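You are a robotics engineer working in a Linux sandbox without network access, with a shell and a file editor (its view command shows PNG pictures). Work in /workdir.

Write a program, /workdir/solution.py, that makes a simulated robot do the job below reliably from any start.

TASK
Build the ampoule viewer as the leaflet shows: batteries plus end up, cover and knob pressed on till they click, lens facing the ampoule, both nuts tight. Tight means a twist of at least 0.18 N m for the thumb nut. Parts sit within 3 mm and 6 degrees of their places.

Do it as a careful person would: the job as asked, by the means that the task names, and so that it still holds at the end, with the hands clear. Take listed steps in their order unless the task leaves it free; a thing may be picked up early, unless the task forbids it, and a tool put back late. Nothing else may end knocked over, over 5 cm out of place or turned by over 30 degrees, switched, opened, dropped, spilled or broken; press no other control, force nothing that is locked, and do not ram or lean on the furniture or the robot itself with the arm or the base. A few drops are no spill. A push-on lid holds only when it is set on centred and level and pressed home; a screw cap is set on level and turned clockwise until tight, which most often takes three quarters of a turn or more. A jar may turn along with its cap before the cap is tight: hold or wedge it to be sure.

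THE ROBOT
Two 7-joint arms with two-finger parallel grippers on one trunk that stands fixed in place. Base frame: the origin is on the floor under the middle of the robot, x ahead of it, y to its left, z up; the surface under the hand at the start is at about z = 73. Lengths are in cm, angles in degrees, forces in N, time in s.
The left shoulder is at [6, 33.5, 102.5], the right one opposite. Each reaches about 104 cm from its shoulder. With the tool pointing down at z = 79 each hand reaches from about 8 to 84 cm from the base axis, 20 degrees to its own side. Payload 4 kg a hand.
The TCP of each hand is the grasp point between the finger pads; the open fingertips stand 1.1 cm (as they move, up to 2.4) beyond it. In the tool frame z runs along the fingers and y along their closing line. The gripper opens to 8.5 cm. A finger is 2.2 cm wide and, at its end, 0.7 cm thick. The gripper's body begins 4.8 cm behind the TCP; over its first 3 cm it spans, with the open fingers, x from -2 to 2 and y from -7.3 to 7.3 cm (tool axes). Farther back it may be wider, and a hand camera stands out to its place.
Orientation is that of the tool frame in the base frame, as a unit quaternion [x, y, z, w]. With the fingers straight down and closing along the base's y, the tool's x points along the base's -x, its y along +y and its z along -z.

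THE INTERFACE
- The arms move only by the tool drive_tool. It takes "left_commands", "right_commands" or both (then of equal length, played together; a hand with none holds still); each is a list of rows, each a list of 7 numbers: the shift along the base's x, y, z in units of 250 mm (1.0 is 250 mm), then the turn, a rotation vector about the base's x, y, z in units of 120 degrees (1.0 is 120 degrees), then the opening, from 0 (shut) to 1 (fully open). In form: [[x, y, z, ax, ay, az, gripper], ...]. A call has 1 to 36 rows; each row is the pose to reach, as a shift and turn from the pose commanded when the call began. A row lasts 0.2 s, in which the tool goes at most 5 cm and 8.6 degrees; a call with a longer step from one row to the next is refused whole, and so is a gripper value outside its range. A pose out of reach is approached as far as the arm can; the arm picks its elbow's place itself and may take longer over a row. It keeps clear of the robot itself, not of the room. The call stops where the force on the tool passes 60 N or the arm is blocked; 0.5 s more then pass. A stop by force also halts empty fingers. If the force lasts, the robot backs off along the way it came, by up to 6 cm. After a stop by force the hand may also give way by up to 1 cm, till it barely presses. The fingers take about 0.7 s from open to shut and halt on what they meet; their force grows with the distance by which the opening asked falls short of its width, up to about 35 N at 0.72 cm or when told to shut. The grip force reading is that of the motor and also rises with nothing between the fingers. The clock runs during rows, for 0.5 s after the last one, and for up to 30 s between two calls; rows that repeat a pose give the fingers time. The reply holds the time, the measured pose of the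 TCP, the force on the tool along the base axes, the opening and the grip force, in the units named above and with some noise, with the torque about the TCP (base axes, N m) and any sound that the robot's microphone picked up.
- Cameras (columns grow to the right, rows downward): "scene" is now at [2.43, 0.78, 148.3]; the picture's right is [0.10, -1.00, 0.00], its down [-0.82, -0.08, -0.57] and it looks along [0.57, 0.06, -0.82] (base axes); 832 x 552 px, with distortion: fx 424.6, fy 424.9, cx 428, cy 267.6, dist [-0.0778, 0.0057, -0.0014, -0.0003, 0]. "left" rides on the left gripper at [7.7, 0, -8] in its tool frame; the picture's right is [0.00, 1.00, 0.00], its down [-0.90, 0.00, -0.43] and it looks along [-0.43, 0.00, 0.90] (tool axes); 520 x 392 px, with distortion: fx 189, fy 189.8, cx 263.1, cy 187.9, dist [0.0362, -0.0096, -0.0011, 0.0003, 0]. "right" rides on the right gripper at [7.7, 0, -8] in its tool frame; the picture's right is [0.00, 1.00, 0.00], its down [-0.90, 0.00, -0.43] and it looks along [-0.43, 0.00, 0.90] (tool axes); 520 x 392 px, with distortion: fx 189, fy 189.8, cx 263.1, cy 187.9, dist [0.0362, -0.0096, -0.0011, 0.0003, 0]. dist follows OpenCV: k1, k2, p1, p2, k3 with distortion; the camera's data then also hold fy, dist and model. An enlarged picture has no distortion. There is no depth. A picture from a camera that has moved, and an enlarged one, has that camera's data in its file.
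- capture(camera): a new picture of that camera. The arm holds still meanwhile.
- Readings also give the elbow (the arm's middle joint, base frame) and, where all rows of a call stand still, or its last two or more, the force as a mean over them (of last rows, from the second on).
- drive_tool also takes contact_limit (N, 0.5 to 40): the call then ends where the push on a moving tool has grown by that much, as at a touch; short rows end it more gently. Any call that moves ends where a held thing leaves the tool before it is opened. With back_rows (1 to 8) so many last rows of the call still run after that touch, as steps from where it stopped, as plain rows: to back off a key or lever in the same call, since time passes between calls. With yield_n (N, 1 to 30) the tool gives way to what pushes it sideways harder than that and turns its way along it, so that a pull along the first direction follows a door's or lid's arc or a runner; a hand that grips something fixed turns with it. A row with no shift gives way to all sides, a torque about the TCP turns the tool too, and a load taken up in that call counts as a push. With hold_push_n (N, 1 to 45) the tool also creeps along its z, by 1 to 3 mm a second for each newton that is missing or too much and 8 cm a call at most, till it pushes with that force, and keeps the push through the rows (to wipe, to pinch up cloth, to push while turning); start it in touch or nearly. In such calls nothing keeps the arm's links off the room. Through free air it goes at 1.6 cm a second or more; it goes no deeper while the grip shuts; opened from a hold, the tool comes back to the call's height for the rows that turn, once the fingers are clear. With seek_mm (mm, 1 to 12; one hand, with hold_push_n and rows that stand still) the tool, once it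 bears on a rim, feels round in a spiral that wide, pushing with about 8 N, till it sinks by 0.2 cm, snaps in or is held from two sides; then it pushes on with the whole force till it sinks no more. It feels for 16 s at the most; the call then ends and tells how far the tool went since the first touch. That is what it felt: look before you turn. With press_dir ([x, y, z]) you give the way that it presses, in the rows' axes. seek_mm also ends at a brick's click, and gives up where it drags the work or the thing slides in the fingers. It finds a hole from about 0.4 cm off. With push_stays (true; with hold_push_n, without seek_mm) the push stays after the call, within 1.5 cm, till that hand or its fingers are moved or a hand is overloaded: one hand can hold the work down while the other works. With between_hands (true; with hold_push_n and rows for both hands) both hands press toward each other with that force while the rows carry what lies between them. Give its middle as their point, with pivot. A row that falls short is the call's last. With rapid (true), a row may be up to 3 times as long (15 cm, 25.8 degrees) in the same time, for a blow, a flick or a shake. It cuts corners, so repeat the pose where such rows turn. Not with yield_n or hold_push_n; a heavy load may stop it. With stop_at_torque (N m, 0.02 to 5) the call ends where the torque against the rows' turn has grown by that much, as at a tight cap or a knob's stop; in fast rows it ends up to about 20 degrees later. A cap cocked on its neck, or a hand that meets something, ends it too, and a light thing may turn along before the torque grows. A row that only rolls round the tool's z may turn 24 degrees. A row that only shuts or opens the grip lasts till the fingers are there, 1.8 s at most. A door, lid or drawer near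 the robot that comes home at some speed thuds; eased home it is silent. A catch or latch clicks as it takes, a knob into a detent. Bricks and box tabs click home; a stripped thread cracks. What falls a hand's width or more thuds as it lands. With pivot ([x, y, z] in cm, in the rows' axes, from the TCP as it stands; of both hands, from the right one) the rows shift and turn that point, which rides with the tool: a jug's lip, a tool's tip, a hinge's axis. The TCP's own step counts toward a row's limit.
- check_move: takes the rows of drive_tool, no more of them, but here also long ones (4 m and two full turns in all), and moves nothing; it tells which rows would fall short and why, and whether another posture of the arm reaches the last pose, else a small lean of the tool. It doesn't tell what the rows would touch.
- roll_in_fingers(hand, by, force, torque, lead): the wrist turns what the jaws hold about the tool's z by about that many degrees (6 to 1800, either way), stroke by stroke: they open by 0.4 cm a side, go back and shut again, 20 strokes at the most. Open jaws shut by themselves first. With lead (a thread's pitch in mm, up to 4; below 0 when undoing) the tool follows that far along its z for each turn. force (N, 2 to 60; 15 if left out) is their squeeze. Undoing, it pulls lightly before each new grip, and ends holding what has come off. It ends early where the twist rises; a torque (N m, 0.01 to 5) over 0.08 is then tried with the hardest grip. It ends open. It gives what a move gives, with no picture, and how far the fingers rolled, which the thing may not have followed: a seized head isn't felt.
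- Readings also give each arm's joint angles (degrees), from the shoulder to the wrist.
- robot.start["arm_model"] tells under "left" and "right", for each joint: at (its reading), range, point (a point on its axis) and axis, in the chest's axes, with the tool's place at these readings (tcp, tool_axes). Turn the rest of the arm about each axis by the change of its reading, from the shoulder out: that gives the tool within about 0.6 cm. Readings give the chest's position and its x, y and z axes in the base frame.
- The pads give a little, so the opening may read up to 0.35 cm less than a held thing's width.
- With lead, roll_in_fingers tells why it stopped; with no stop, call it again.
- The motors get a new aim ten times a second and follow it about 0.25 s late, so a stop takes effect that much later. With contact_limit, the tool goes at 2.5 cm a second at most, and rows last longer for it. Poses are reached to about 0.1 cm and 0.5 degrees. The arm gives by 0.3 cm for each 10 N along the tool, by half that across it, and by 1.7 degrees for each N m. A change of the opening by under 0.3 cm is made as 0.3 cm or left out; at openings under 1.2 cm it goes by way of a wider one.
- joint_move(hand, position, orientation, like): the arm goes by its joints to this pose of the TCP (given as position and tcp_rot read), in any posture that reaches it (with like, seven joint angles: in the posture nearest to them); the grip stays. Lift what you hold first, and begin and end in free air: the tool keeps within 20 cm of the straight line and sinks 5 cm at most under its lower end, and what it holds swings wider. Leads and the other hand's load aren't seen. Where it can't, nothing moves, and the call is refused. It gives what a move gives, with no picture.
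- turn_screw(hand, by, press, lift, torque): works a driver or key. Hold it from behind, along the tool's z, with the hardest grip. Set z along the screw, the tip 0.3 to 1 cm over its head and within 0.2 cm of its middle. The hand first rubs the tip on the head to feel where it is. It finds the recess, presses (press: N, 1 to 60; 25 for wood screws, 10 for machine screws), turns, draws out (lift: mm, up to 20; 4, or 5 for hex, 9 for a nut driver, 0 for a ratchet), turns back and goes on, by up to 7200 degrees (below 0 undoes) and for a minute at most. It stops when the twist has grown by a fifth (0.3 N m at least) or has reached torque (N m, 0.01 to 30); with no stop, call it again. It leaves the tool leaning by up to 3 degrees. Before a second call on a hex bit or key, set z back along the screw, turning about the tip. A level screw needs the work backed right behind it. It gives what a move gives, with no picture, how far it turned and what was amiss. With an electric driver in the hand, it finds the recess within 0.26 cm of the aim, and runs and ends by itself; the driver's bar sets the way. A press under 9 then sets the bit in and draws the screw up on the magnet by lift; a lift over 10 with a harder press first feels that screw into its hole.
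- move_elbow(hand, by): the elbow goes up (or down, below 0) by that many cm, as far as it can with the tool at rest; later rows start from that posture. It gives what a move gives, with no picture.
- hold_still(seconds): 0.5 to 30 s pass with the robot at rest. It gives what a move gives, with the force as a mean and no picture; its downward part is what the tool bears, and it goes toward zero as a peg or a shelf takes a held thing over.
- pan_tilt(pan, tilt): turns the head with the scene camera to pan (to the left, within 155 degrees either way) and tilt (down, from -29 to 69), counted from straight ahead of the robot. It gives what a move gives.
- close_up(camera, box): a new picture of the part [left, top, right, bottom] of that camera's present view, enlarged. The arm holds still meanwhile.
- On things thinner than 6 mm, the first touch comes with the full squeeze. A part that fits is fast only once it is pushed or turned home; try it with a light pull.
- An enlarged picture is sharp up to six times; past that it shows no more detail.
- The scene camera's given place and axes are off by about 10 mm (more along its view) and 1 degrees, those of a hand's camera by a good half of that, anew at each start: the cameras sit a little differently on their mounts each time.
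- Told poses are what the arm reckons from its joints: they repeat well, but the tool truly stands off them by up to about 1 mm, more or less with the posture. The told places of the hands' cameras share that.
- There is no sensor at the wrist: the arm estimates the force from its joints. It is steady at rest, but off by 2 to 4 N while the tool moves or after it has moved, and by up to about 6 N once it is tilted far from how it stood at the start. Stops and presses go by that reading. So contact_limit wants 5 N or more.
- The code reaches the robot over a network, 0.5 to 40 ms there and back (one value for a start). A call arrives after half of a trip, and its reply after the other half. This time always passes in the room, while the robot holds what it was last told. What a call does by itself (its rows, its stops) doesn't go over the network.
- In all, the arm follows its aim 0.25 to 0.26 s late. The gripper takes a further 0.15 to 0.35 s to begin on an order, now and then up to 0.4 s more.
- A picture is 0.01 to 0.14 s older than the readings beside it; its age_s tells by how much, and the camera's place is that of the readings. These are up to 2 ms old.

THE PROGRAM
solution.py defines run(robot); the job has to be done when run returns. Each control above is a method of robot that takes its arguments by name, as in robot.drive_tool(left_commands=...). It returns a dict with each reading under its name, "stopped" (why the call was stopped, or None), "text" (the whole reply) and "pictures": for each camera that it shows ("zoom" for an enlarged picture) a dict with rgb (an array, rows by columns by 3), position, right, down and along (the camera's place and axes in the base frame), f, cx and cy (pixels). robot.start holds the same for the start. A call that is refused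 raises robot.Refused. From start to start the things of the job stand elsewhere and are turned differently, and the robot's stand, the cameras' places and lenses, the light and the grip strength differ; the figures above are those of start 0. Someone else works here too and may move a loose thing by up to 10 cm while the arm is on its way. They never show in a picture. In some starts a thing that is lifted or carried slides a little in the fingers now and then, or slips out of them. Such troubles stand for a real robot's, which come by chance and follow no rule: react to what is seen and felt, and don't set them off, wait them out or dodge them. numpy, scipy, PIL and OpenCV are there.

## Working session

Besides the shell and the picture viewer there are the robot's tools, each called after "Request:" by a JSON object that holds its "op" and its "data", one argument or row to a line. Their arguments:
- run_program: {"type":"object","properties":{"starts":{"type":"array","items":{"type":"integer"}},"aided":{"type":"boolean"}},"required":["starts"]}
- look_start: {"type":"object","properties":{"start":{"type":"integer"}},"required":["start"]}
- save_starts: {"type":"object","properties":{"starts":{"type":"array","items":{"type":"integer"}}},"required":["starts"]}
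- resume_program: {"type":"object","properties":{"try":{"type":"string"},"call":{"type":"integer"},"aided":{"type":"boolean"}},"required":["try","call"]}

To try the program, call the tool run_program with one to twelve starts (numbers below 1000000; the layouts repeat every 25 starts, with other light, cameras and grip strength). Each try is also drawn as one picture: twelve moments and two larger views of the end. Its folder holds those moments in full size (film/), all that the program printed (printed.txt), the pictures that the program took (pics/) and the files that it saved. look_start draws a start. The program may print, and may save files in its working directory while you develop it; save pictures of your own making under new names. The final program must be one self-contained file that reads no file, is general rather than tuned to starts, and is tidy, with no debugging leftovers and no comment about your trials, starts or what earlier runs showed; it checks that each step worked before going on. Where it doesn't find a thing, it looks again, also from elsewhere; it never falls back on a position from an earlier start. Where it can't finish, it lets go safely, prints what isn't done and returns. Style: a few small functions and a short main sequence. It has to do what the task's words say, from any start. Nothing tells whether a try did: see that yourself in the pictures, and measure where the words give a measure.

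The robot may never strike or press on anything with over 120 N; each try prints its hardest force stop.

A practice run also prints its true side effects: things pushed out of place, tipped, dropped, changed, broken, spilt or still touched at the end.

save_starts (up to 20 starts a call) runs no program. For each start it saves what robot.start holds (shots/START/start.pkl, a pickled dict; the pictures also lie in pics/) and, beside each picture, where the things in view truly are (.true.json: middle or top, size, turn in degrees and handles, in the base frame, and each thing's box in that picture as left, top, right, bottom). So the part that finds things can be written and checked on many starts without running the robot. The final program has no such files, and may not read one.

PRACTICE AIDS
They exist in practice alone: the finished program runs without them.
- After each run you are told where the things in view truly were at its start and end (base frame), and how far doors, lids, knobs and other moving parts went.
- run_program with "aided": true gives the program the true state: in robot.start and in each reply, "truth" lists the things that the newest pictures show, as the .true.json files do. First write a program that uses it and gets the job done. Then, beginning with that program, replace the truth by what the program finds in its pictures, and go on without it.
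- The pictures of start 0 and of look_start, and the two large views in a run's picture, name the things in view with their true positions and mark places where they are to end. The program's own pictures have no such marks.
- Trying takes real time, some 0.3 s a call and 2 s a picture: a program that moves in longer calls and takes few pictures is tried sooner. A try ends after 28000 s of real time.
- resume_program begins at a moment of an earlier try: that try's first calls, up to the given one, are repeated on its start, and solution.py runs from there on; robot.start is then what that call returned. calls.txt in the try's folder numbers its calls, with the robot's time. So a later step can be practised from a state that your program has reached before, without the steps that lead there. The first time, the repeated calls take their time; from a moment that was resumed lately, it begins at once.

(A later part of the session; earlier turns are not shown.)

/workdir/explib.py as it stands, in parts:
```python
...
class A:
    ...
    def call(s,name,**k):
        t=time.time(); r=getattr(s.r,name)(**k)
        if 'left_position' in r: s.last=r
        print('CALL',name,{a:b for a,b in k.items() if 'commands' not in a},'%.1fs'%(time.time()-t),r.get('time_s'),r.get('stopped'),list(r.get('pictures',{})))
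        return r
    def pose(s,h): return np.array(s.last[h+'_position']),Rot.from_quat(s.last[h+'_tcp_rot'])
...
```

View /workdir/m2.png

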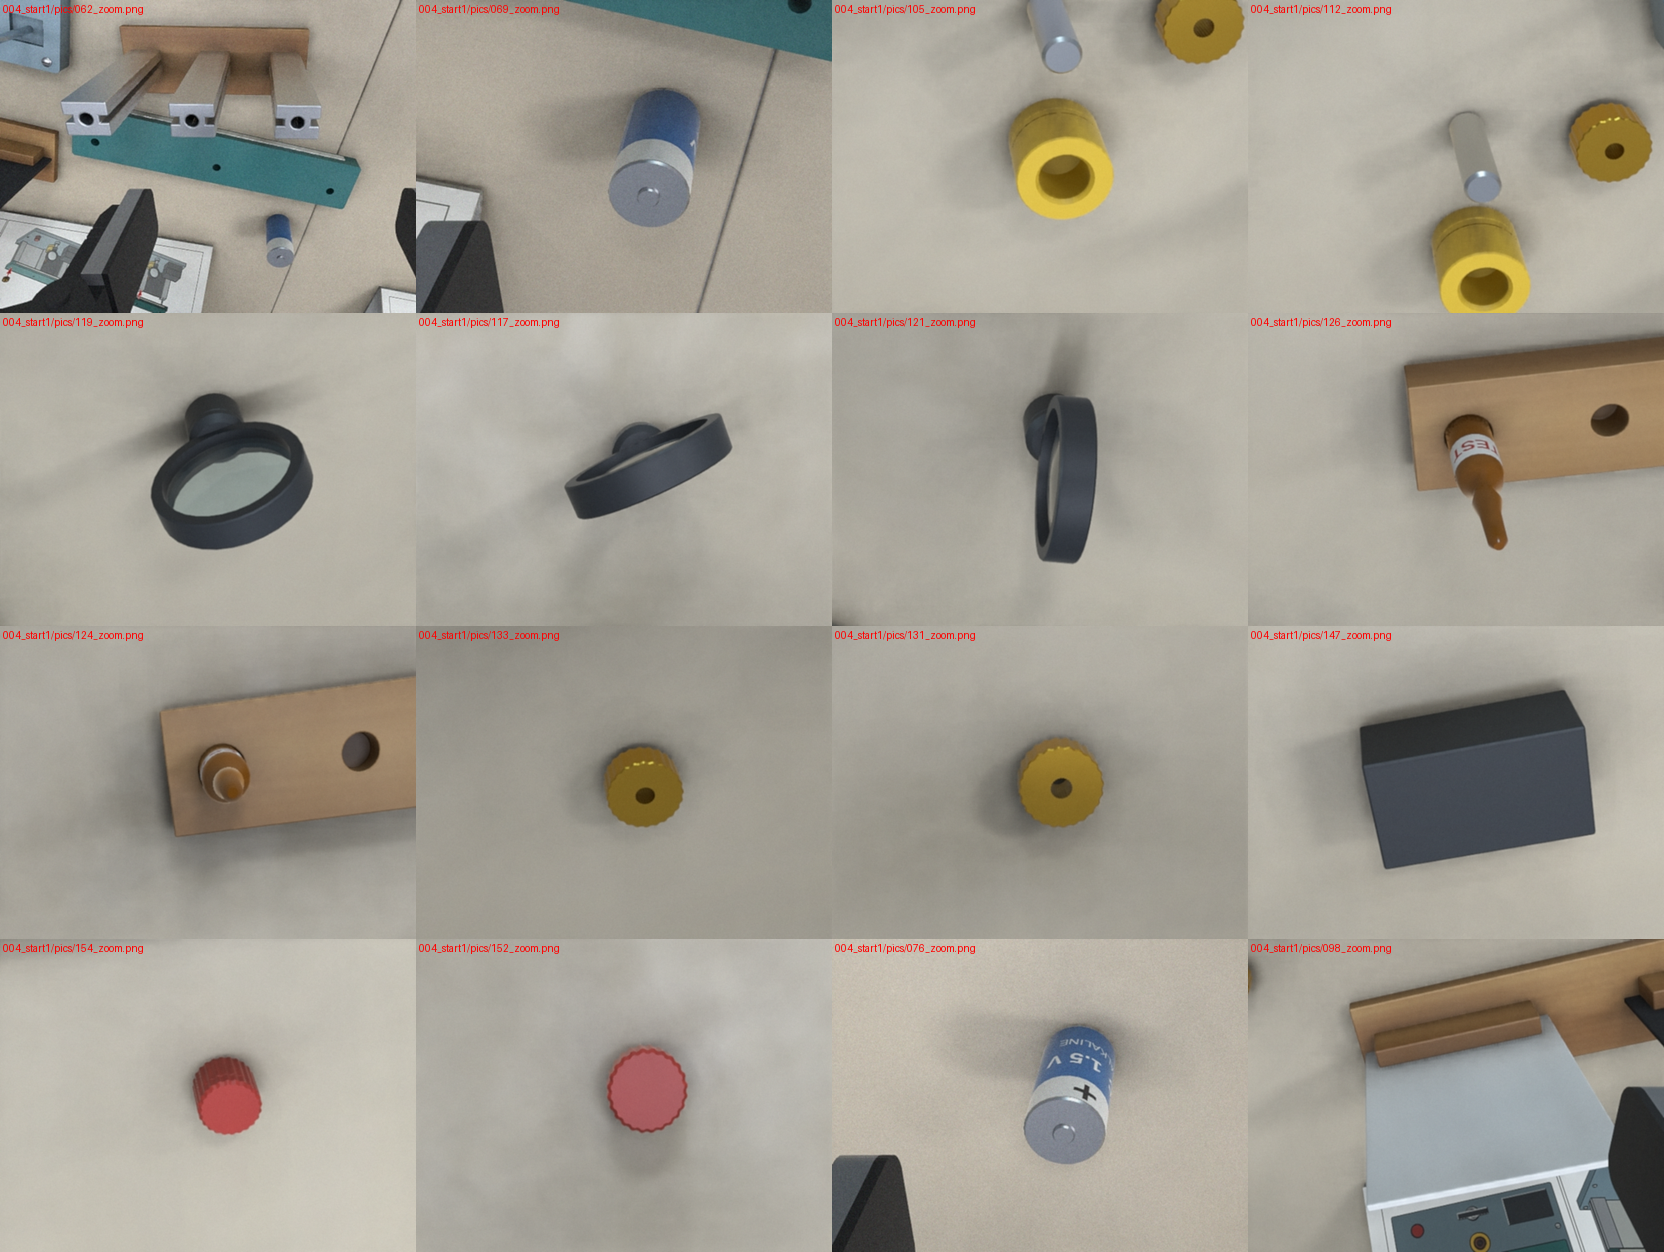

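```bash
mkdir -p /workdir/src; cd /workdir; cat > src/a_geom.py <<'E'
from collections import namedtuple

import cv2
import numpy as np
from scipy import ndimage
from scipy.spatial.transform import Rotation


# ---------------------------------------------------------------- frames (4 x 4, cm, degrees)

def frame(x=0.0, y=0.0, z=0.0, yaw=0.0, pitch=0.0, roll=0.0):
    T = np.eye(4)
    T[:3, :3] = Rotation.from_euler('ZYX', [yaw, pitch, roll], degrees=True).as_matrix()
    T[:3, 3] = x, y, z
    return T


def nudge(step):
    """The frame of a shift and a rotation vector (radians)."""
    T = frame(*step[:3])
    T[:3, :3] = Rotation.from_rotvec(step[3:]).as_matrix()
    return T


def step_of(T):
    return np.r_[T[:3, 3], Rotation.from_matrix(T[:3, :3]).as_rotvec()]


def inv(T):
    return np.linalg.inv(T)


def apply(T, points):
    return np.asarray(points) @ T[:3, :3].T + T[:3, 3]


def norm(v):
    return np.linalg.norm(v, axis=-1)


def yaw_of(T):
    return np.degrees(np.arctan2(-T[0, 1], T[1, 1]))


def tilt_of(T):
    return np.degrees(np.arccos(np.clip(T[2, 2], -1, 1)))


# ---------------------------------------------------------------- shapes

Piece = namedtuple('Piece', 'round at half colour solid drawn')


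def box(size_x, size_y, low, high, colour=None, x=0.0, y=0.0, drawn=True):
    half = np.array([size_x, size_y, high - low]) / 2
    return Piece(False, frame(x, y, (low + high) / 2), half, colour, high > low, drawn)


def rod(diameter, low, high, colour=None, x=0.0, y=0.0, drawn=True):
    return box(diameter, diameter, low, high, colour, x, y, drawn)._replace(round=True)


def hole(diameter, z, x=0.0, y=0.0):
    return rod(diameter, z, z, x=x, y=y)


def placed(shape, T):
    return [piece._replace(at=T @ piece.at) for piece in shape]


def spread(half, gap):
    count = max(1, round(2 * half / gap))
    return (np.arange(count) + 0.5) / count * 2 * half - half


def piece_edges(piece, eye, gap):
    """Points and directions of the edges that face an eye, all in the piece's own frame."""
    half, axes, lines = piece.half, np.eye(3), []
    if piece.round:
        angle = spread(np.pi, min(gap / half[0], 0.5))
        out = np.c_[np.cos(angle), np.sin(angle), 0 * angle]
        for end in (1, -1) if piece.solid else (1,):
            seen = (end * eye[2] > half[2]) | (piece.solid & (out @ eye > half[0]))
            lines.append(((out * half[0] + end * half[2] * axes[2])[seen], np.cross(axes[2], out)[seen]))
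        if piece.solid and norm(eye[:2]) > half[0]:
            along = spread(half[2], gap)[:, None] * axes[2]
            for side in (1, -1):
                a = np.arctan2(eye[1], eye[0]) + side * np.arccos(half[0] / norm(eye[:2]))
                lines.append((along + half[0] * np.array([np.cos(a), np.sin(a), 0]), 0 * along + axes[2]))
    else:
        for k, i, j in ((0, 1, 2), (1, 0, 2), (2, 0, 1))[:3 if piece.solid else 2]:
            along = spread(half[k], gap)[:, None] * axes[k]
            for a, b in ((1, 1), (-1, 1), (1, -1), (-1, -1))[:4 if piece.solid else 2]:
                if b * eye[j] > half[j] or (piece.solid and a * eye[i] > half[i]):
                    lines.append((along + a * half[i] * axes[i] + b * half[j] * axes[j], 0 * along + axes[k]))
    lines.append((np.zeros((0, 3)),) * 2)
    return np.vstack([line[0] for line in lines]), np.vstack([line[1] for line in lines])


def entry(piece, eye, points, slack=0.0):
    """Where the rays from an eye (0) to points (1) enter a solid piece; infinite where they miss."""
    back = inv(piece.at)
    start = apply(back, eye)
    ray = apply(back, points) - start + 1e-9
    half = np.maximum(piece.half + slack, 1e-3)
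    ends = (np.array([-half, half]) - start)[:, None] / ray
    near, far = ends.min(0).max(1), ends.max(0).min(1)
    if piece.round:
        square = (ray[:, :2] ** 2).sum(1)
        middle = -ray[:, :2] @ start[:2] / square
        rest = middle ** 2 - (start[:2] @ start[:2] - half[0] ** 2) / square
        chord = np.sign(rest) * np.sqrt(np.abs(rest))
        near, far = np.maximum(near, middle - chord), np.minimum(far, middle + chord)
    return np.where((near < far) & (near > 0), near, np.inf)


def hidden(solids, eye, points, slack):
    mask = np.zeros(len(points), bool)
    for piece in solids:
        if piece.solid:
            mask |= entry(piece, eye, points, slack) < 1
    return mask


def outline(shape, eye, gap, others=()):
    """Points and directions of the edges of a placed shape that an eye sees past the other solids."""
    points, ways = [], []
    for piece in shape:
        if piece.drawn:
            p, d = piece_edges(piece, apply(inv(piece.at), eye), gap)
            points.append(apply(piece.at, p))
            ways.append(d @ piece.at[:3, :3].T)
    points, ways = np.vstack(points), np.vstack(ways)
    seen = ~hidden(shape, eye, points, -0.02) & ~hidden(others, eye, points, 0.04)
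    return points[seen], ways[seen]


def distance(piece, points):
    """From points to a piece, negative inside it."""
    p = np.abs(apply(inv(piece.at), points))
    q = np.stack([norm(p[..., :2]), p[..., 2]], -1) - piece.half[1:] if piece.round else p - piece.half
    return norm(np.maximum(q, 0)) + np.minimum(q.max(-1), 0)
E
cat > src/c_view.py <<'E'


# ---------------------------------------------------------------- pictures and fitting

class View:
    """One picture with its camera. `told` is the camera's given frame, `fix` the correction of its mount."""

    def __init__(self, picture, fix=np.eye(4), blockers=()):
        self.told = np.eye(4)
        axes = np.column_stack([picture['right'], picture['down'], picture['along']])
        self.told[:3, :3], self.told[:3, 3] = Rotation.from_matrix(axes).as_matrix(), picture['position']
        self.f, self.centre = picture['f'], np.array([picture['cx'], picture['cy']])
        self.rgb = np.asarray(picture['rgb'], np.float32)
        if 'dist' in picture:
            given = np.array([[self.f, 0, self.centre[0]], [0, picture['fy'], self.centre[1]], [0, 0, 1]])
            wanted = given.copy()
            wanted[1, 1] = self.f
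            self.rgb = cv2.undistort(self.rgb, given, np.array(picture['dist']), None, wanted)
        self.size = np.array(self.rgb.shape[1::-1])
        self.blockers, self.blurs = list(blockers), {}
        self.mount(fix)

    def mount(self, fix):
        self.pose = self.told @ fix
        self.eye, self.back = self.pose[:3, 3], inv(self.pose)

    def project(self, points):
        p = apply(self.back, points)
        return self.centre + self.f * p[..., :2] / np.maximum(p[..., 2:], 0.1)

    def on_level(self, pixels, z):
        ray = np.c_[(pixels - self.centre) / self.f, np.ones(len(pixels))] @ self.pose[:3, :3].T
        return self.eye + ray * (z - self.eye[2]) / np.minimum(ray[:, 2:], -1e-3)

    def inside(self, pixels, border=3):
        return ((pixels > border) & (pixels < self.size - 1 - border)).all(-1)

    def scale(self, point):
        """Pixels to the centimetre at a point."""
        return self.f / max(apply(self.back, point)[2], 1)

    def blurred(self, sigma):
        sigma = round(2 * sigma) / 2
        if sigma not in self.blurs:
            self.blurs[sigma] = cv2.GaussianBlur(self.rgb, (0, 0), sigma)
        return self.blurs[sigma]

    def normals(self, points, ways):
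        d = self.project(points + 0.01 * ways) - self.project(points)
        return np.c_[-d[:, 1], d[:, 0]] / (norm(d)[:, None] + 1e-9)


def sample(image, pixels):
    pixels = pixels.astype(np.float32)
    return cv2.remap(image, pixels[..., 0], pixels[..., 1], cv2.INTER_LINEAR, borderMode=cv2.BORDER_REPLICATE)


def edge_gaps(view, shape, reach, others=()):
    """For the shape's edges: points, pixels per cm of their motion, pixels to the picture's edge, weights."""
    middle = shape[0].at[:3, 3]
    gap = max(5 / view.scale(middle), 0.06)
    points, ways = outline(shape, view.eye, gap, [*view.blockers, *others])
    keep = view.inside(view.project(points))
    points, ways = points[keep], ways[keep]
    if not len(points):
        return points, points, np.zeros(0), np.zeros(0)
    pixels, normal = view.project(points), view.normals(points, ways)
    reach = max(reach * view.scale(middle), 2.0)
    stride = max(1.0, reach / 10)
    offsets = np.arange(-np.ceil(reach / stride) - 2, np.ceil(reach / stride) + 3) * stride
    line = pixels[:, None] + offsets[:, None] * normal[:, None]
    image = view.blurred(min(0.8 * stride, 3))
    profile = sum(sample(image, line + k * normal[:, None, ::-1] * [1, -1]) for k in (-2, 0, 2)) / 3
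    slope = norm(profile[:, 2:] - profile[:, :-2])
    before, here, after = slope[:, :-2], slope[:, 1:-1], slope[:, 2:]
    contrast = here / (norm(profile[:, 2:-2]) + 40)
    merit = np.sqrt(contrast) * ((here >= before) & (here > after)) * np.exp(-(offsets[2:-2] / reach) ** 2)
    best = (np.arange(len(points)), merit.argmax(1))
    shift = 0.5 * (after - before)[best] / np.maximum((2 * here - before - after)[best], 1e-6)
    weight = np.clip(contrast[best] / 0.06 - 0.25, 0, 1) * (merit[best] > 0)
    lever = np.stack([((view.project(points + 0.01 * a) - pixels) * normal).sum(1) for a in np.eye(3)], 1) / 0.01
    gaps = offsets[2:-2][best[1]] + stride * np.clip(shift, -0.5, 0.5)
    return points, lever, gaps, weight / (1 + (gaps / max(0.3 * reach, 0.7)) ** 2) ** 2


def rows_for(T, points, lever):
    """How the edges move in the picture as the frame T is nudged."""
    local = lever @ T[:3, :3]
    return np.c_[local, np.cross(apply(inv(T), points), local)]


def fit(views, shape, T, spreads, reach=0.5, others=(), fix_spreads=None, prior=None):
    """The frame at which a shape's edges meet those of the pictures, held near `prior` by `spreads` (cm, degrees).
    With fix_spreads the mount of the views' camera is fitted too."""
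    prior = T if prior is None else prior
    sigmas = np.r_[spreads, np.zeros(6) if fix_spreads is None else fix_spreads] * np.tile([1, 1, 1] + [np.pi / 180] * 3, 2)
    stiff = np.maximum(sigmas, 1e-6) ** -2
    fix = inv(views[0].told) @ views[0].pose
    for span in [*np.geomspace(reach, 0.05, 4 + int(6 * reach)), 0.05, 0.05]:
        hessian = np.diag(stiff)
        pull = -stiff * np.r_[step_of(inv(prior) @ T), step_of(fix) * (fix_spreads is not None)]
        for view in views:
            points, lever, gaps, weight = edge_gaps(view, placed(shape, T), span, others)
            rows = np.c_[rows_for(T, points, lever), -rows_for(view.pose, points, lever)]
            hessian += 0.25 * (rows.T * weight) @ rows
            pull += 0.25 * (rows.T * weight) @ gaps
        step = np.linalg.solve(hessian, pull)
        T = T @ nudge(step[:6])
        if fix_spreads is not None:
            fix = fix @ nudge(step[6:])
            for view in views:
                view.mount(fix)
    return T
E
cat > dev.py <<'E'
import json,glob,os,sys,pickle,time
import numpy as np, cv2
np.set_printoptions(precision=3,suppress=True,linewidth=200)
exec(compile(''.join(open(f).read() for f in sorted(glob.glob('/workdir/src/*.py'))),'/workdir/all_src.py','exec'))
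open('/workdir/all_src.py','w').write(''.join(open(f).read() for f in sorted(glob.glob('/workdir/src/*.py'))))
def pic(path):
    p=json.load(open(path[:-4]+'.json')); p['rgb']=cv2.imread(path)[:,:,::-1].copy(); return p
def rp(run,n):
    return pic(glob.glob(f'/workdir/runs/{run:03d}_*/pics/{n:03d}_*.png')[0])
def draw(view,shapes,up=1,others=(),gap=None):
    im=cv2.resize(view.rgb.astype(np.uint8),None,fx=up,fy=up,interpolation=cv2.INTER_CUBIC)
    for sh in shapes:
        P,D=outline(sh,view.eye,gap or 6/up/view.scale(sh[0].at[:3,3]),[*view.blockers,*others])
        for u in (view.project(P)+.5)*up-.5:
            if abs(u).max()<5000: cv2.circle(im,tuple(np.round(u*16).astype(int).tolist()),12,(255,0,255),-1,cv2.LINE_AA,4)
    return im
def sheet(ims,out,cols=3,scale=1):
    h=max(i.shape[0] for i in ims);w=max(i.shape[1] for i in ims)
    M=np.zeros((h*((len(ims)+cols-1)//cols),w*cols,3),np.uint8)
    for k,i in enumerate(ims): M[k//cols*h:k//cols*h+i.shape[0],k%cols*w:k%cols*w+i.shape[1]]=i
    if scale!=1: M=cv2.resize(M,None,fx=scale,fy=scale,interpolation=cv2.INTER_AREA)
    cv2.imwrite(out,M[:,:,::-1])
def label(im,t):
    im=np.ascontiguousarray(im); cv2.putText(im,t,(3,14),0,.5,(255,0,0),1,cv2.LINE_AA); return im
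def ortho(view,z,x0,x1,y0,y1,k=40,T=np.eye(4)):
    X,Y=np.meshgrid(np.arange(x1,x0,-1/k),np.arange(y1,y0,-1/k),indexing='ij')
    return sample(view.rgb,view.project(apply(T,np.stack([X,Y,0*X+z],-1)))).astype(np.uint8)
E
cat > t1.py <<'E'
exec(open('dev.py').read())
v=View(rp(4,3))
im=ortho(v,74.6,42,64,-14,18)
for x in range(42,65,2): cv2.putText(im,str(x),(0,(64-x)*40+4),0,.4,(255,0,0)); cv2.line(im,(20,(64-x)*40),(1280,(64-x)*40),(255,255,0),1)
for y in range(-14,19,2): cv2.putText(im,str(y),((18-y)*40-6,12),0,.4,(255,0,0)); cv2.line(im,((18-y)*40,15),((18-y)*40,880),(255,255,0),1)
sheet([im],'m1.png',1); print(v.eye)
E
python3 t1.py
```

```text
[ 45.58   3.5  102.02]
```

View /workdir/m1.png

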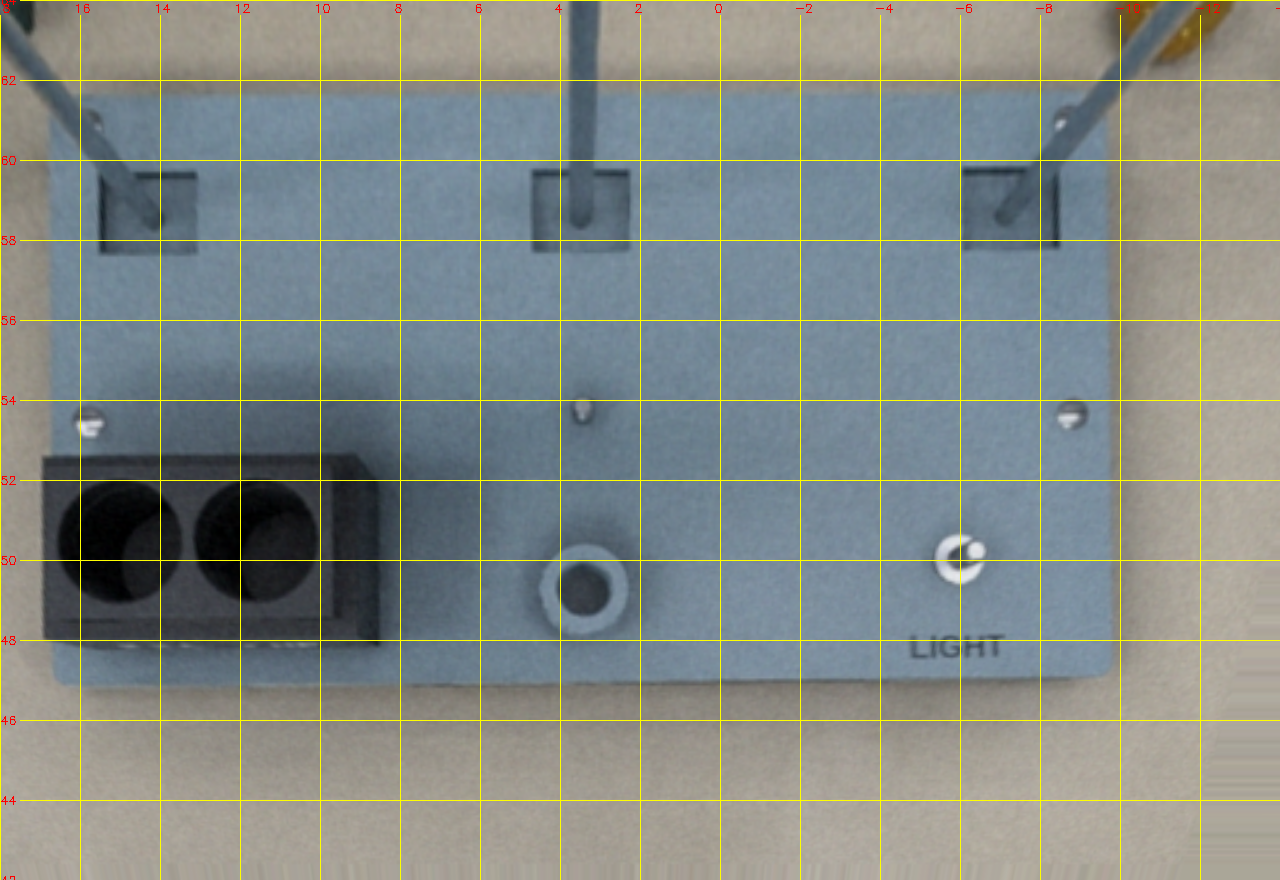

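```bash
cd /workdir; cat >> dev.py <<'E'
def dimfit(views,make,dims,T,free,spreads,reach=.15,fix_spreads=None,pose_sd=0,iters=8,others=()):
    """fit dimensions too; views may get own small shifts (pose_sd) grouped by place"""
    dims=dict(dims);K=len(free)
    groups={}
    for v in views: groups.setdefault(tuple(np.round(v.told[:3,3]/2)),[]).append(v)
    G=list(groups.values());N=12+K+6*len(G)
    fix=inv(views[0].told)@views[0].pose; own=np.zeros((len(G),6)); told={id(v):v.told.copy() for v in views}
    d2r=np.array([1,1,1]+[np.pi/180]*3)
    sig=np.r_[np.array(spreads)*d2r,(np.zeros(6) if fix_spreads is None else np.array(fix_spreads)*d2r),[.3]*K,np.tile([pose_sd]*3+[pose_sd/60]*3,len(G))]
    st=np.maximum(sig,1e-6)**-2;T0=T.copy()
    for span in [*np.geomspace(reach,.05,iters),.05,.05]:
        H=np.diag(st);b=-st*np.r_[step_of(inv(T0)@T),step_of(fix)*(fix_spreads is not None),np.zeros(K),own.ravel()]
        sh=placed(make(dims),T);pert=[placed(make({**dims,k:dims[k]+.001}),T) for k in free];res=[]
        for gi,g in enumerate(G):
          for v in g:
            for i,pc in enumerate(sh):
                if not pc.drawn: continue
                P,L,e,w=edge_gaps(v,[pc],span,placed([q._replace(half=q.half-[.06,.06,.06]) for j,q in enumerate(sh) if j!=i],np.eye(4))+list(others))
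                if not len(P): continue
                loc=apply(inv(pc.at),P)/np.maximum(pc.half,1e-9)*(pc.half>0)
                J=np.zeros((len(P),N));J[:,:6]=rows_for(T,P,L);J[:,6:12]=-rows_for(v.pose,P,L)
                for k in range(K):
                    q=pert[k][i];J[:,12+k]=((apply(q.at,loc*q.half)-P)*L).sum(1)/.001
                J[:,12+K+6*gi:18+K+6*gi]=J[:,6:12]
                H+=.25*(J.T*w)@J;b+=.25*(J.T*w)@e;res.append(np.c_[e,w])
        s=np.linalg.solve(H,b);T=T@nudge(s[:6])
        if fix_spreads is not None: fix=fix@nudge(s[6:12])
        for k,n in enumerate(free): dims[n]+=s[12+k]
        own+=s[12+K:].reshape(-1,6)
        for gi,g in enumerate(G):
            for v in g: v.mount(fix@nudge(own[gi]))
    r=np.vstack(res);sd=np.sqrt(np.diag(np.linalg.inv(H)))
    print('rms px',np.sqrt((r[:,0]**2*r[:,1]).sum()/r[:,1].sum()).round(3),'mean w',r[:,1].mean().round(2))
    print({n:(round(dims[n],3),round(sd[12+k],3)) for k,n in enumerate(free)}.__repr__().replace('np.float64','').replace('((','(').replace('), (',' ±').replace('))',')'))
    return dims,T,fix,own
E
cat > t1.py <<'E'
exec(open('dev.py').read())
D=dict(px=-4.4,sx=14.8,sy=26.8,pitch=10.8,kx=2.1,ky=2.5,rd=.6,rh=13.5,mh=12.5,pinx=-5,pind=.5,pinh=.7,sox=-9.6,sod=2.2,soi=1.3,soh=1.0,
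 shx=-8.7,shy=-9.5,wd=1.25,wh=.15,shd=.6,shh=1.2,bx=-8.7,by=8.7,bsx=4.2,bsy=7.2,bh=2.7,tsx=3.6,tsy=6.4,th=3.5,hd=2.75,hy=1.5)
def make(d):
    globals().update(d)
    return [box(sx,sy,-1.6,0,x=px),*[box(kx,ky,0,0,y=y) for y in(-pitch,0,pitch)],rod(rd,-.3,rh,y=pitch),rod(rd,-.3,rh,y=-pitch),rod(rd,-.3,mh),
      rod(pind,0,pinh,x=pinx),rod(sod,0,soh,x=sox),hole(soi,soh,x=sox),rod(wd,0,wh,x=shx,y=shy),rod(shd,wh,shh,x=shx,y=shy),
      box(bsx,bsy,0,bh,x=bx,y=by),box(tsx,tsy,bh,th,x=bx,y=by),hole(hd,th,bx,by+hy),hole(hd,th,bx,by-hy)]
if __name__=='__main__':
  V=[View(rp(4,n)) for n in (3,12,20,28,37)]
  T=frame(58.7,3.5,74.6,-.5)
  T=fit(V,make(D),T,[2,2,0,0,0,3],1.0,fix_spreads=[.5,.5,.5,.6,.6,.6])
  D,T,fix,own=dimfit(V,make,D,T,list(D),[2,2,0,0,0,3],.5,[.5,.5,.5,.6,.6,.6],.03)
  print(step_of(T),step_of(fix),own)
  pickle.dump((D,T,fix),open('basefit.pkl','wb'))
  sheet([draw(v,[placed(make(D),T)],1.5) for v in V[1:]],'m1.png',2)
E
time python3 t1.py
```

```text
rms px 0.322 mean w 0.33
{'px': (-4.366 ±0.021), 'sx': (15.009 ±0.058), 'sy': (26.98 ±0.103), 'pitch': (10.938 ±0.043), 'kx': (1.855 ±0.043), 'ky': (2.562 ±0.057), 'rd': (0.583 ±0.014), 'rh': (13.511 ±0.079), 'mh': (12.548 ±0.099), 'pinx': (-5.225 ±0.065), 'pind': (0.328 ±0.067), 'pinh': (1.016 ±0.174), 'sox': (-9.7 ±0.049), 'sod': (2.11 ±0.038), 'soi': (1.284 ±0.052), 'soh': (1.211 ±0.099), 'shx': (-8.886 ±0.051), 'shy': (-9.488 ±0.061), 'wd': (1.2 ±0.058), 'wh': (0.375 ±0.127), 'shd': (0.587 ±0.051), 'shh': (1.263 ±0.13), 'bx': (-8.827 ±0.039), 'by': (8.816 ±0.036), 'bsx': (4.259 ±0.045), 'bsy': (7.236 ±0.045), 'bh': (2.694 ±0.068), 'tsx': (3.502 ±0.036), 'tsy': (6.39 ±0.05), 'th': (3.482 ±0.047), 'hd': (2.725 ±0.03), 'hy': (1.506 ±0.019)}
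[58.615  3.4   74.6    0.     0.    -0.   ] [ 0.186 -0.114 -0.621 -0.005 -0.01   0.006] [[ 0.018 -0.02  -0.003  0.     0.     0.   ]
 [-0.005  0.011 -0.007 -0.    -0.    -0.   ]
 [-0.019  0.004  0.007 -0.    -0.    -0.   ]
 [-0.    -0.002 -0.003  0.     0.     0.   ]
 [ 0.007  0.007  0.003 -0.     0.     0.   ]]
real	0m2.165s
user	0m3.595s
sys	0m0.080s
```

View /workdir/m1.png

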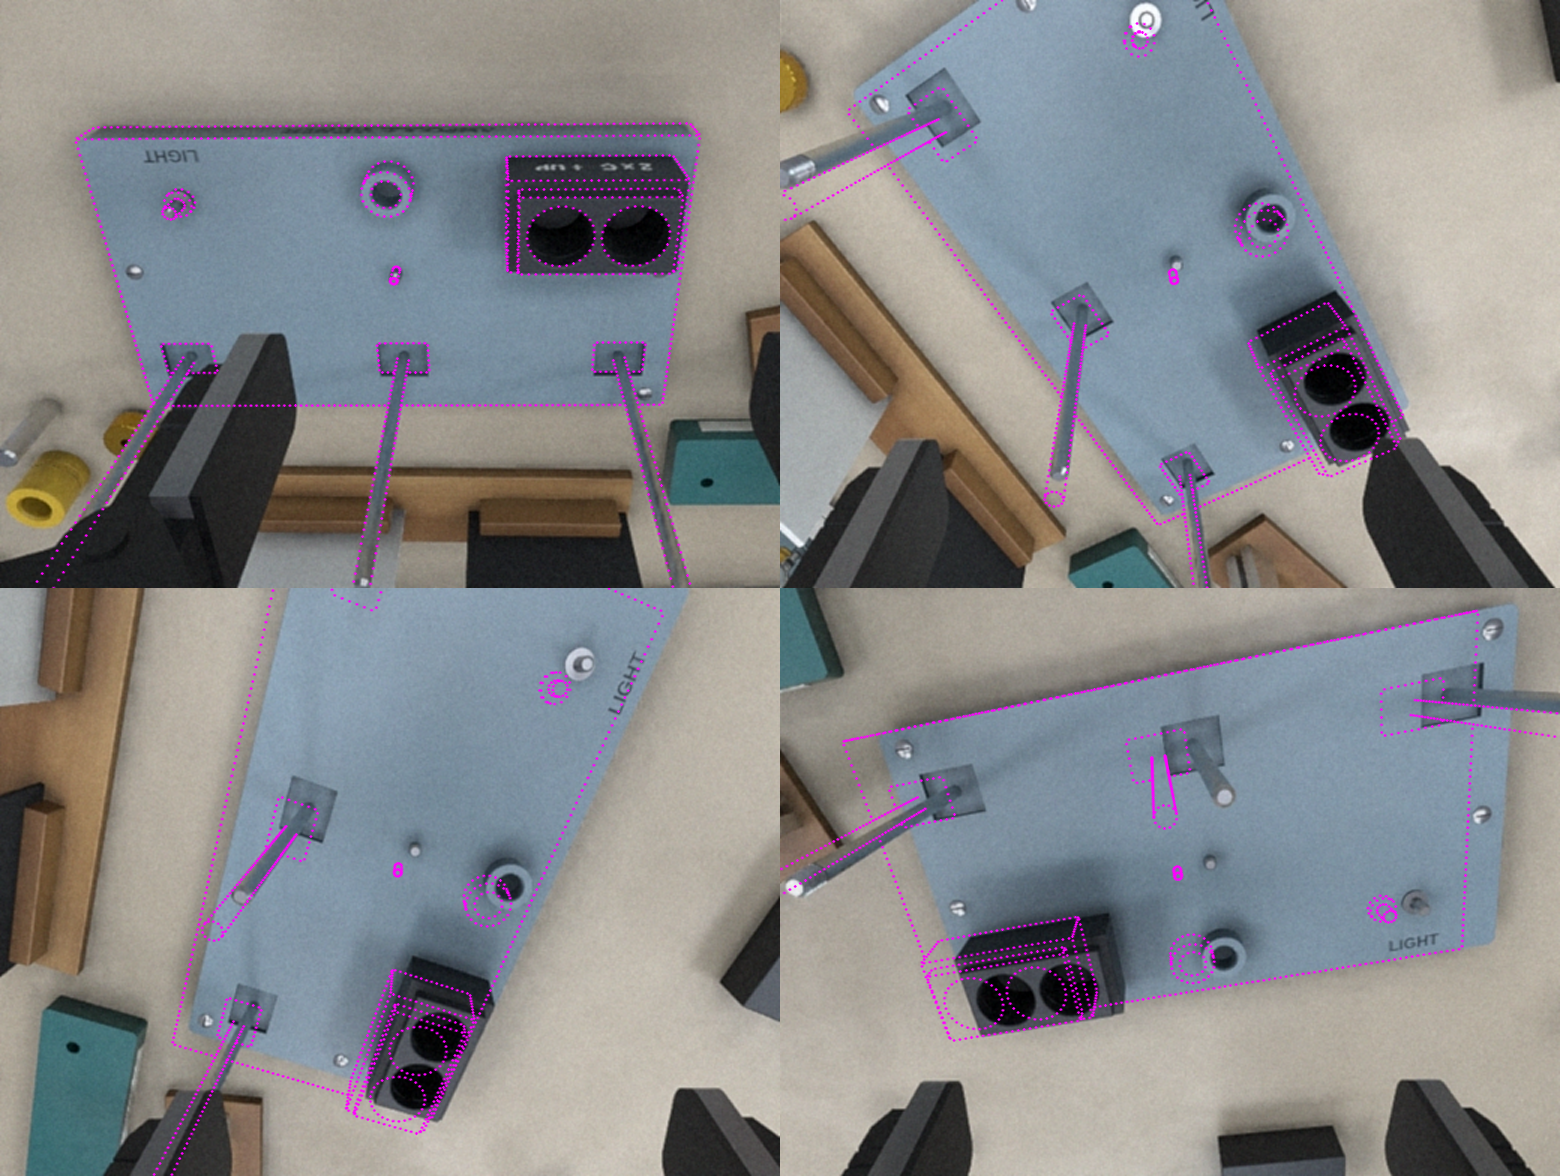

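```bash
cd /workdir; cat >> src/c_view.py <<'E'


def edge_score(view, shape, shifts, tolerance, others=()):
    """For each shift of a placed shape: how much of its outline lies within `tolerance` cm of an edge (0 to 1)."""
    scale = view.scale(shape[0].at[:3, 3])
    points, ways = outline(shape, view.eye, max(2 * tolerance, 3 / scale), [*view.blockers, *others])
    if len(points) < 6:
        return np.zeros(len(shifts))
    points, ways = points[::1 + len(points) // 200], ways[::1 + len(points) // 200]
    width = max(tolerance * scale, 1.2)
    across = width * view.normals(points, ways)
    pixels, image = view.project(points + shifts[:, None]), view.blurred(0.6 * width)
    a, b = sample(image, pixels + across), sample(image, pixels - across)
    seen = view.inside(pixels)
    return (np.tanh(norm(a - b) / (norm(a + b) / 2 + 40) / 0.12) ** 2 * seen).sum(1) / np.maximum(seen.sum(1), 0.6 * len(points))


def grid(radius, gap):
    x, y = np.meshgrid(*[np.arange(-radius, radius + 1e-6, gap)] * 2)
    return np.c_[x.ravel(), y.ravel(), 0 * x.ravel()]


def snap(view, shape, T, radius, turns=(0,), tolerance=0.25, others=()):
    """The level shift and turn of the frame T that lays a shape's outline best on the picture's edges."""
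    shifts = grid(radius, tolerance)
    scores = np.array([edge_score(view, placed(shape, T @ frame(yaw=turn)), shifts, tolerance, others) for turn in turns])
    turn, shift = np.unravel_index(scores.argmax(), scores.shape)
    return frame(*shifts[shift]) @ T @ frame(yaw=turns[turn])
E
cat >> dev.py <<'E'
def handeye(V,shape,T):
    from scipy.optimize import least_squares
    seen=[]
    for v in V:
        t=snap(v,shape,T,3,(-2,0,2)); t=fit([v],shape,t,[1,1,.7,1,1,2],.8); seen.append(v.back@t)
    def res(x):
        return np.concatenate([step_of(inv(T@frame(*x[6:8],0,x[8]))@v.told@nudge(x[:6])@s)*[1,1,1,15,15,15] for v,s in zip(V,seen)]+[x[:6]*[.05,.05,.05,3,3,3]])
    r=least_squares(res,np.zeros(9),loss='soft_l1',f_scale=.1);x=r.x
    for v in V: v.mount(nudge(x[:6]))
    return T@frame(*x[6:8],0,x[8])
E
cat > t2.py <<'E'
__name__='x';exec(open('t1.py').read())
D.update(sx=15,sy=27,pitch=11,pinx=-5.2,sox=-9.7,shx=-8.9,bx=-8.85,by=8.85)
V=[View(rp(4,n)) for n in (3,12,20,28,37)]
T=handeye(V,make(D),frame(58.7,3.5,74.6,-.5));fix=inv(V[0].told)@V[0].pose
print(step_of(T),step_of(fix))
V+=[View(rp(4,n),fix) for n in [*range(4,10),*range(13,19),*range(21,27),29,30,31,33,34,35,*range(38,44)]]
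D,T,fix,own=dimfit(V,make,D,T,list(D),[2,2,0,0,0,3],.3,[.5,.5,.5,.6,.6,.6],.03)
print(step_of(T),step_of(fix),own*[1,1,1,57,57,57])
pickle.dump((D,T,fix),open('basefit.pkl','wb'))
sheet([draw(v,[placed(make(D),T)],1) for v in [V[2],V[4],V[17],V[18],V[19],V[20],V[21],V[29],V[30]]],'m1.png',3)
E
time python3 t2.py
```

```text
[58.752  2.657 74.6    0.     0.     0.01 ] [-0.592  0.007 -0.513 -0.003 -0.009 -0.002]
rms px 0.278 mean w 0.6
{'px': (-4.508 ±0.015), 'sx': (15.004 ±0.05), 'sy': (27.026 ±0.089), 'pitch': (11.015 ±0.036), 'kx': (2.129 ±0.009), 'ky': (2.521 ±0.01), 'rd': (0.593 ±0.003), 'rh': (13.408 ±0.049), 'mh': (12.402 ±0.048), 'pinx': (-5.204 ±0.019), 'pind': (0.38 ±0.011), 'pinh': (0.704 ±0.028), 'sox': (-9.814 ±0.033), 'sod': (2.131 ±0.011), 'soi': (1.248 ±0.013), 'soh': (1.134 ±0.017), 'shx': (-9.004 ±0.03), 'shy': (-9.518 ±0.032), 'wd': (1.203 ±0.009), 'wh': (0.234 ±0.019), 'shd': (0.599 ±0.008), 'shh': (1.3 ±0.026), 'bx': (-9.016 ±0.03), 'by': (8.815 ±0.029), 'bsx': (4.192 ±0.014), 'bsy': (7.192 ±0.024), 'bh': (2.812 ±0.012), 'tsx': (3.444 ±0.013), 'tsy': (6.411 ±0.022), 'th': (3.603 ±0.014), 'hd': (2.761 ±0.01), 'hy': (1.502 ±0.006)}
[58.843  2.624 74.6    0.    -0.     0.003] [-0.594 -0.025 -0.616 -0.003 -0.01   0.002] [[ 0.014 -0.003 -0.002 -0.006  0.007 -0.005]
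 [-0.006  0.015 -0.024  0.016 -0.018  0.017]
 [-0.008 -0.008 -0.001  0.007 -0.004 -0.02 ]
 [-0.004 -0.005  0.016 -0.007  0.008 -0.003]
 [ 0.002  0.001  0.009 -0.011  0.006  0.011]]
real	0m8.572s
user	0m15.155s
sys	0m0.315s
```

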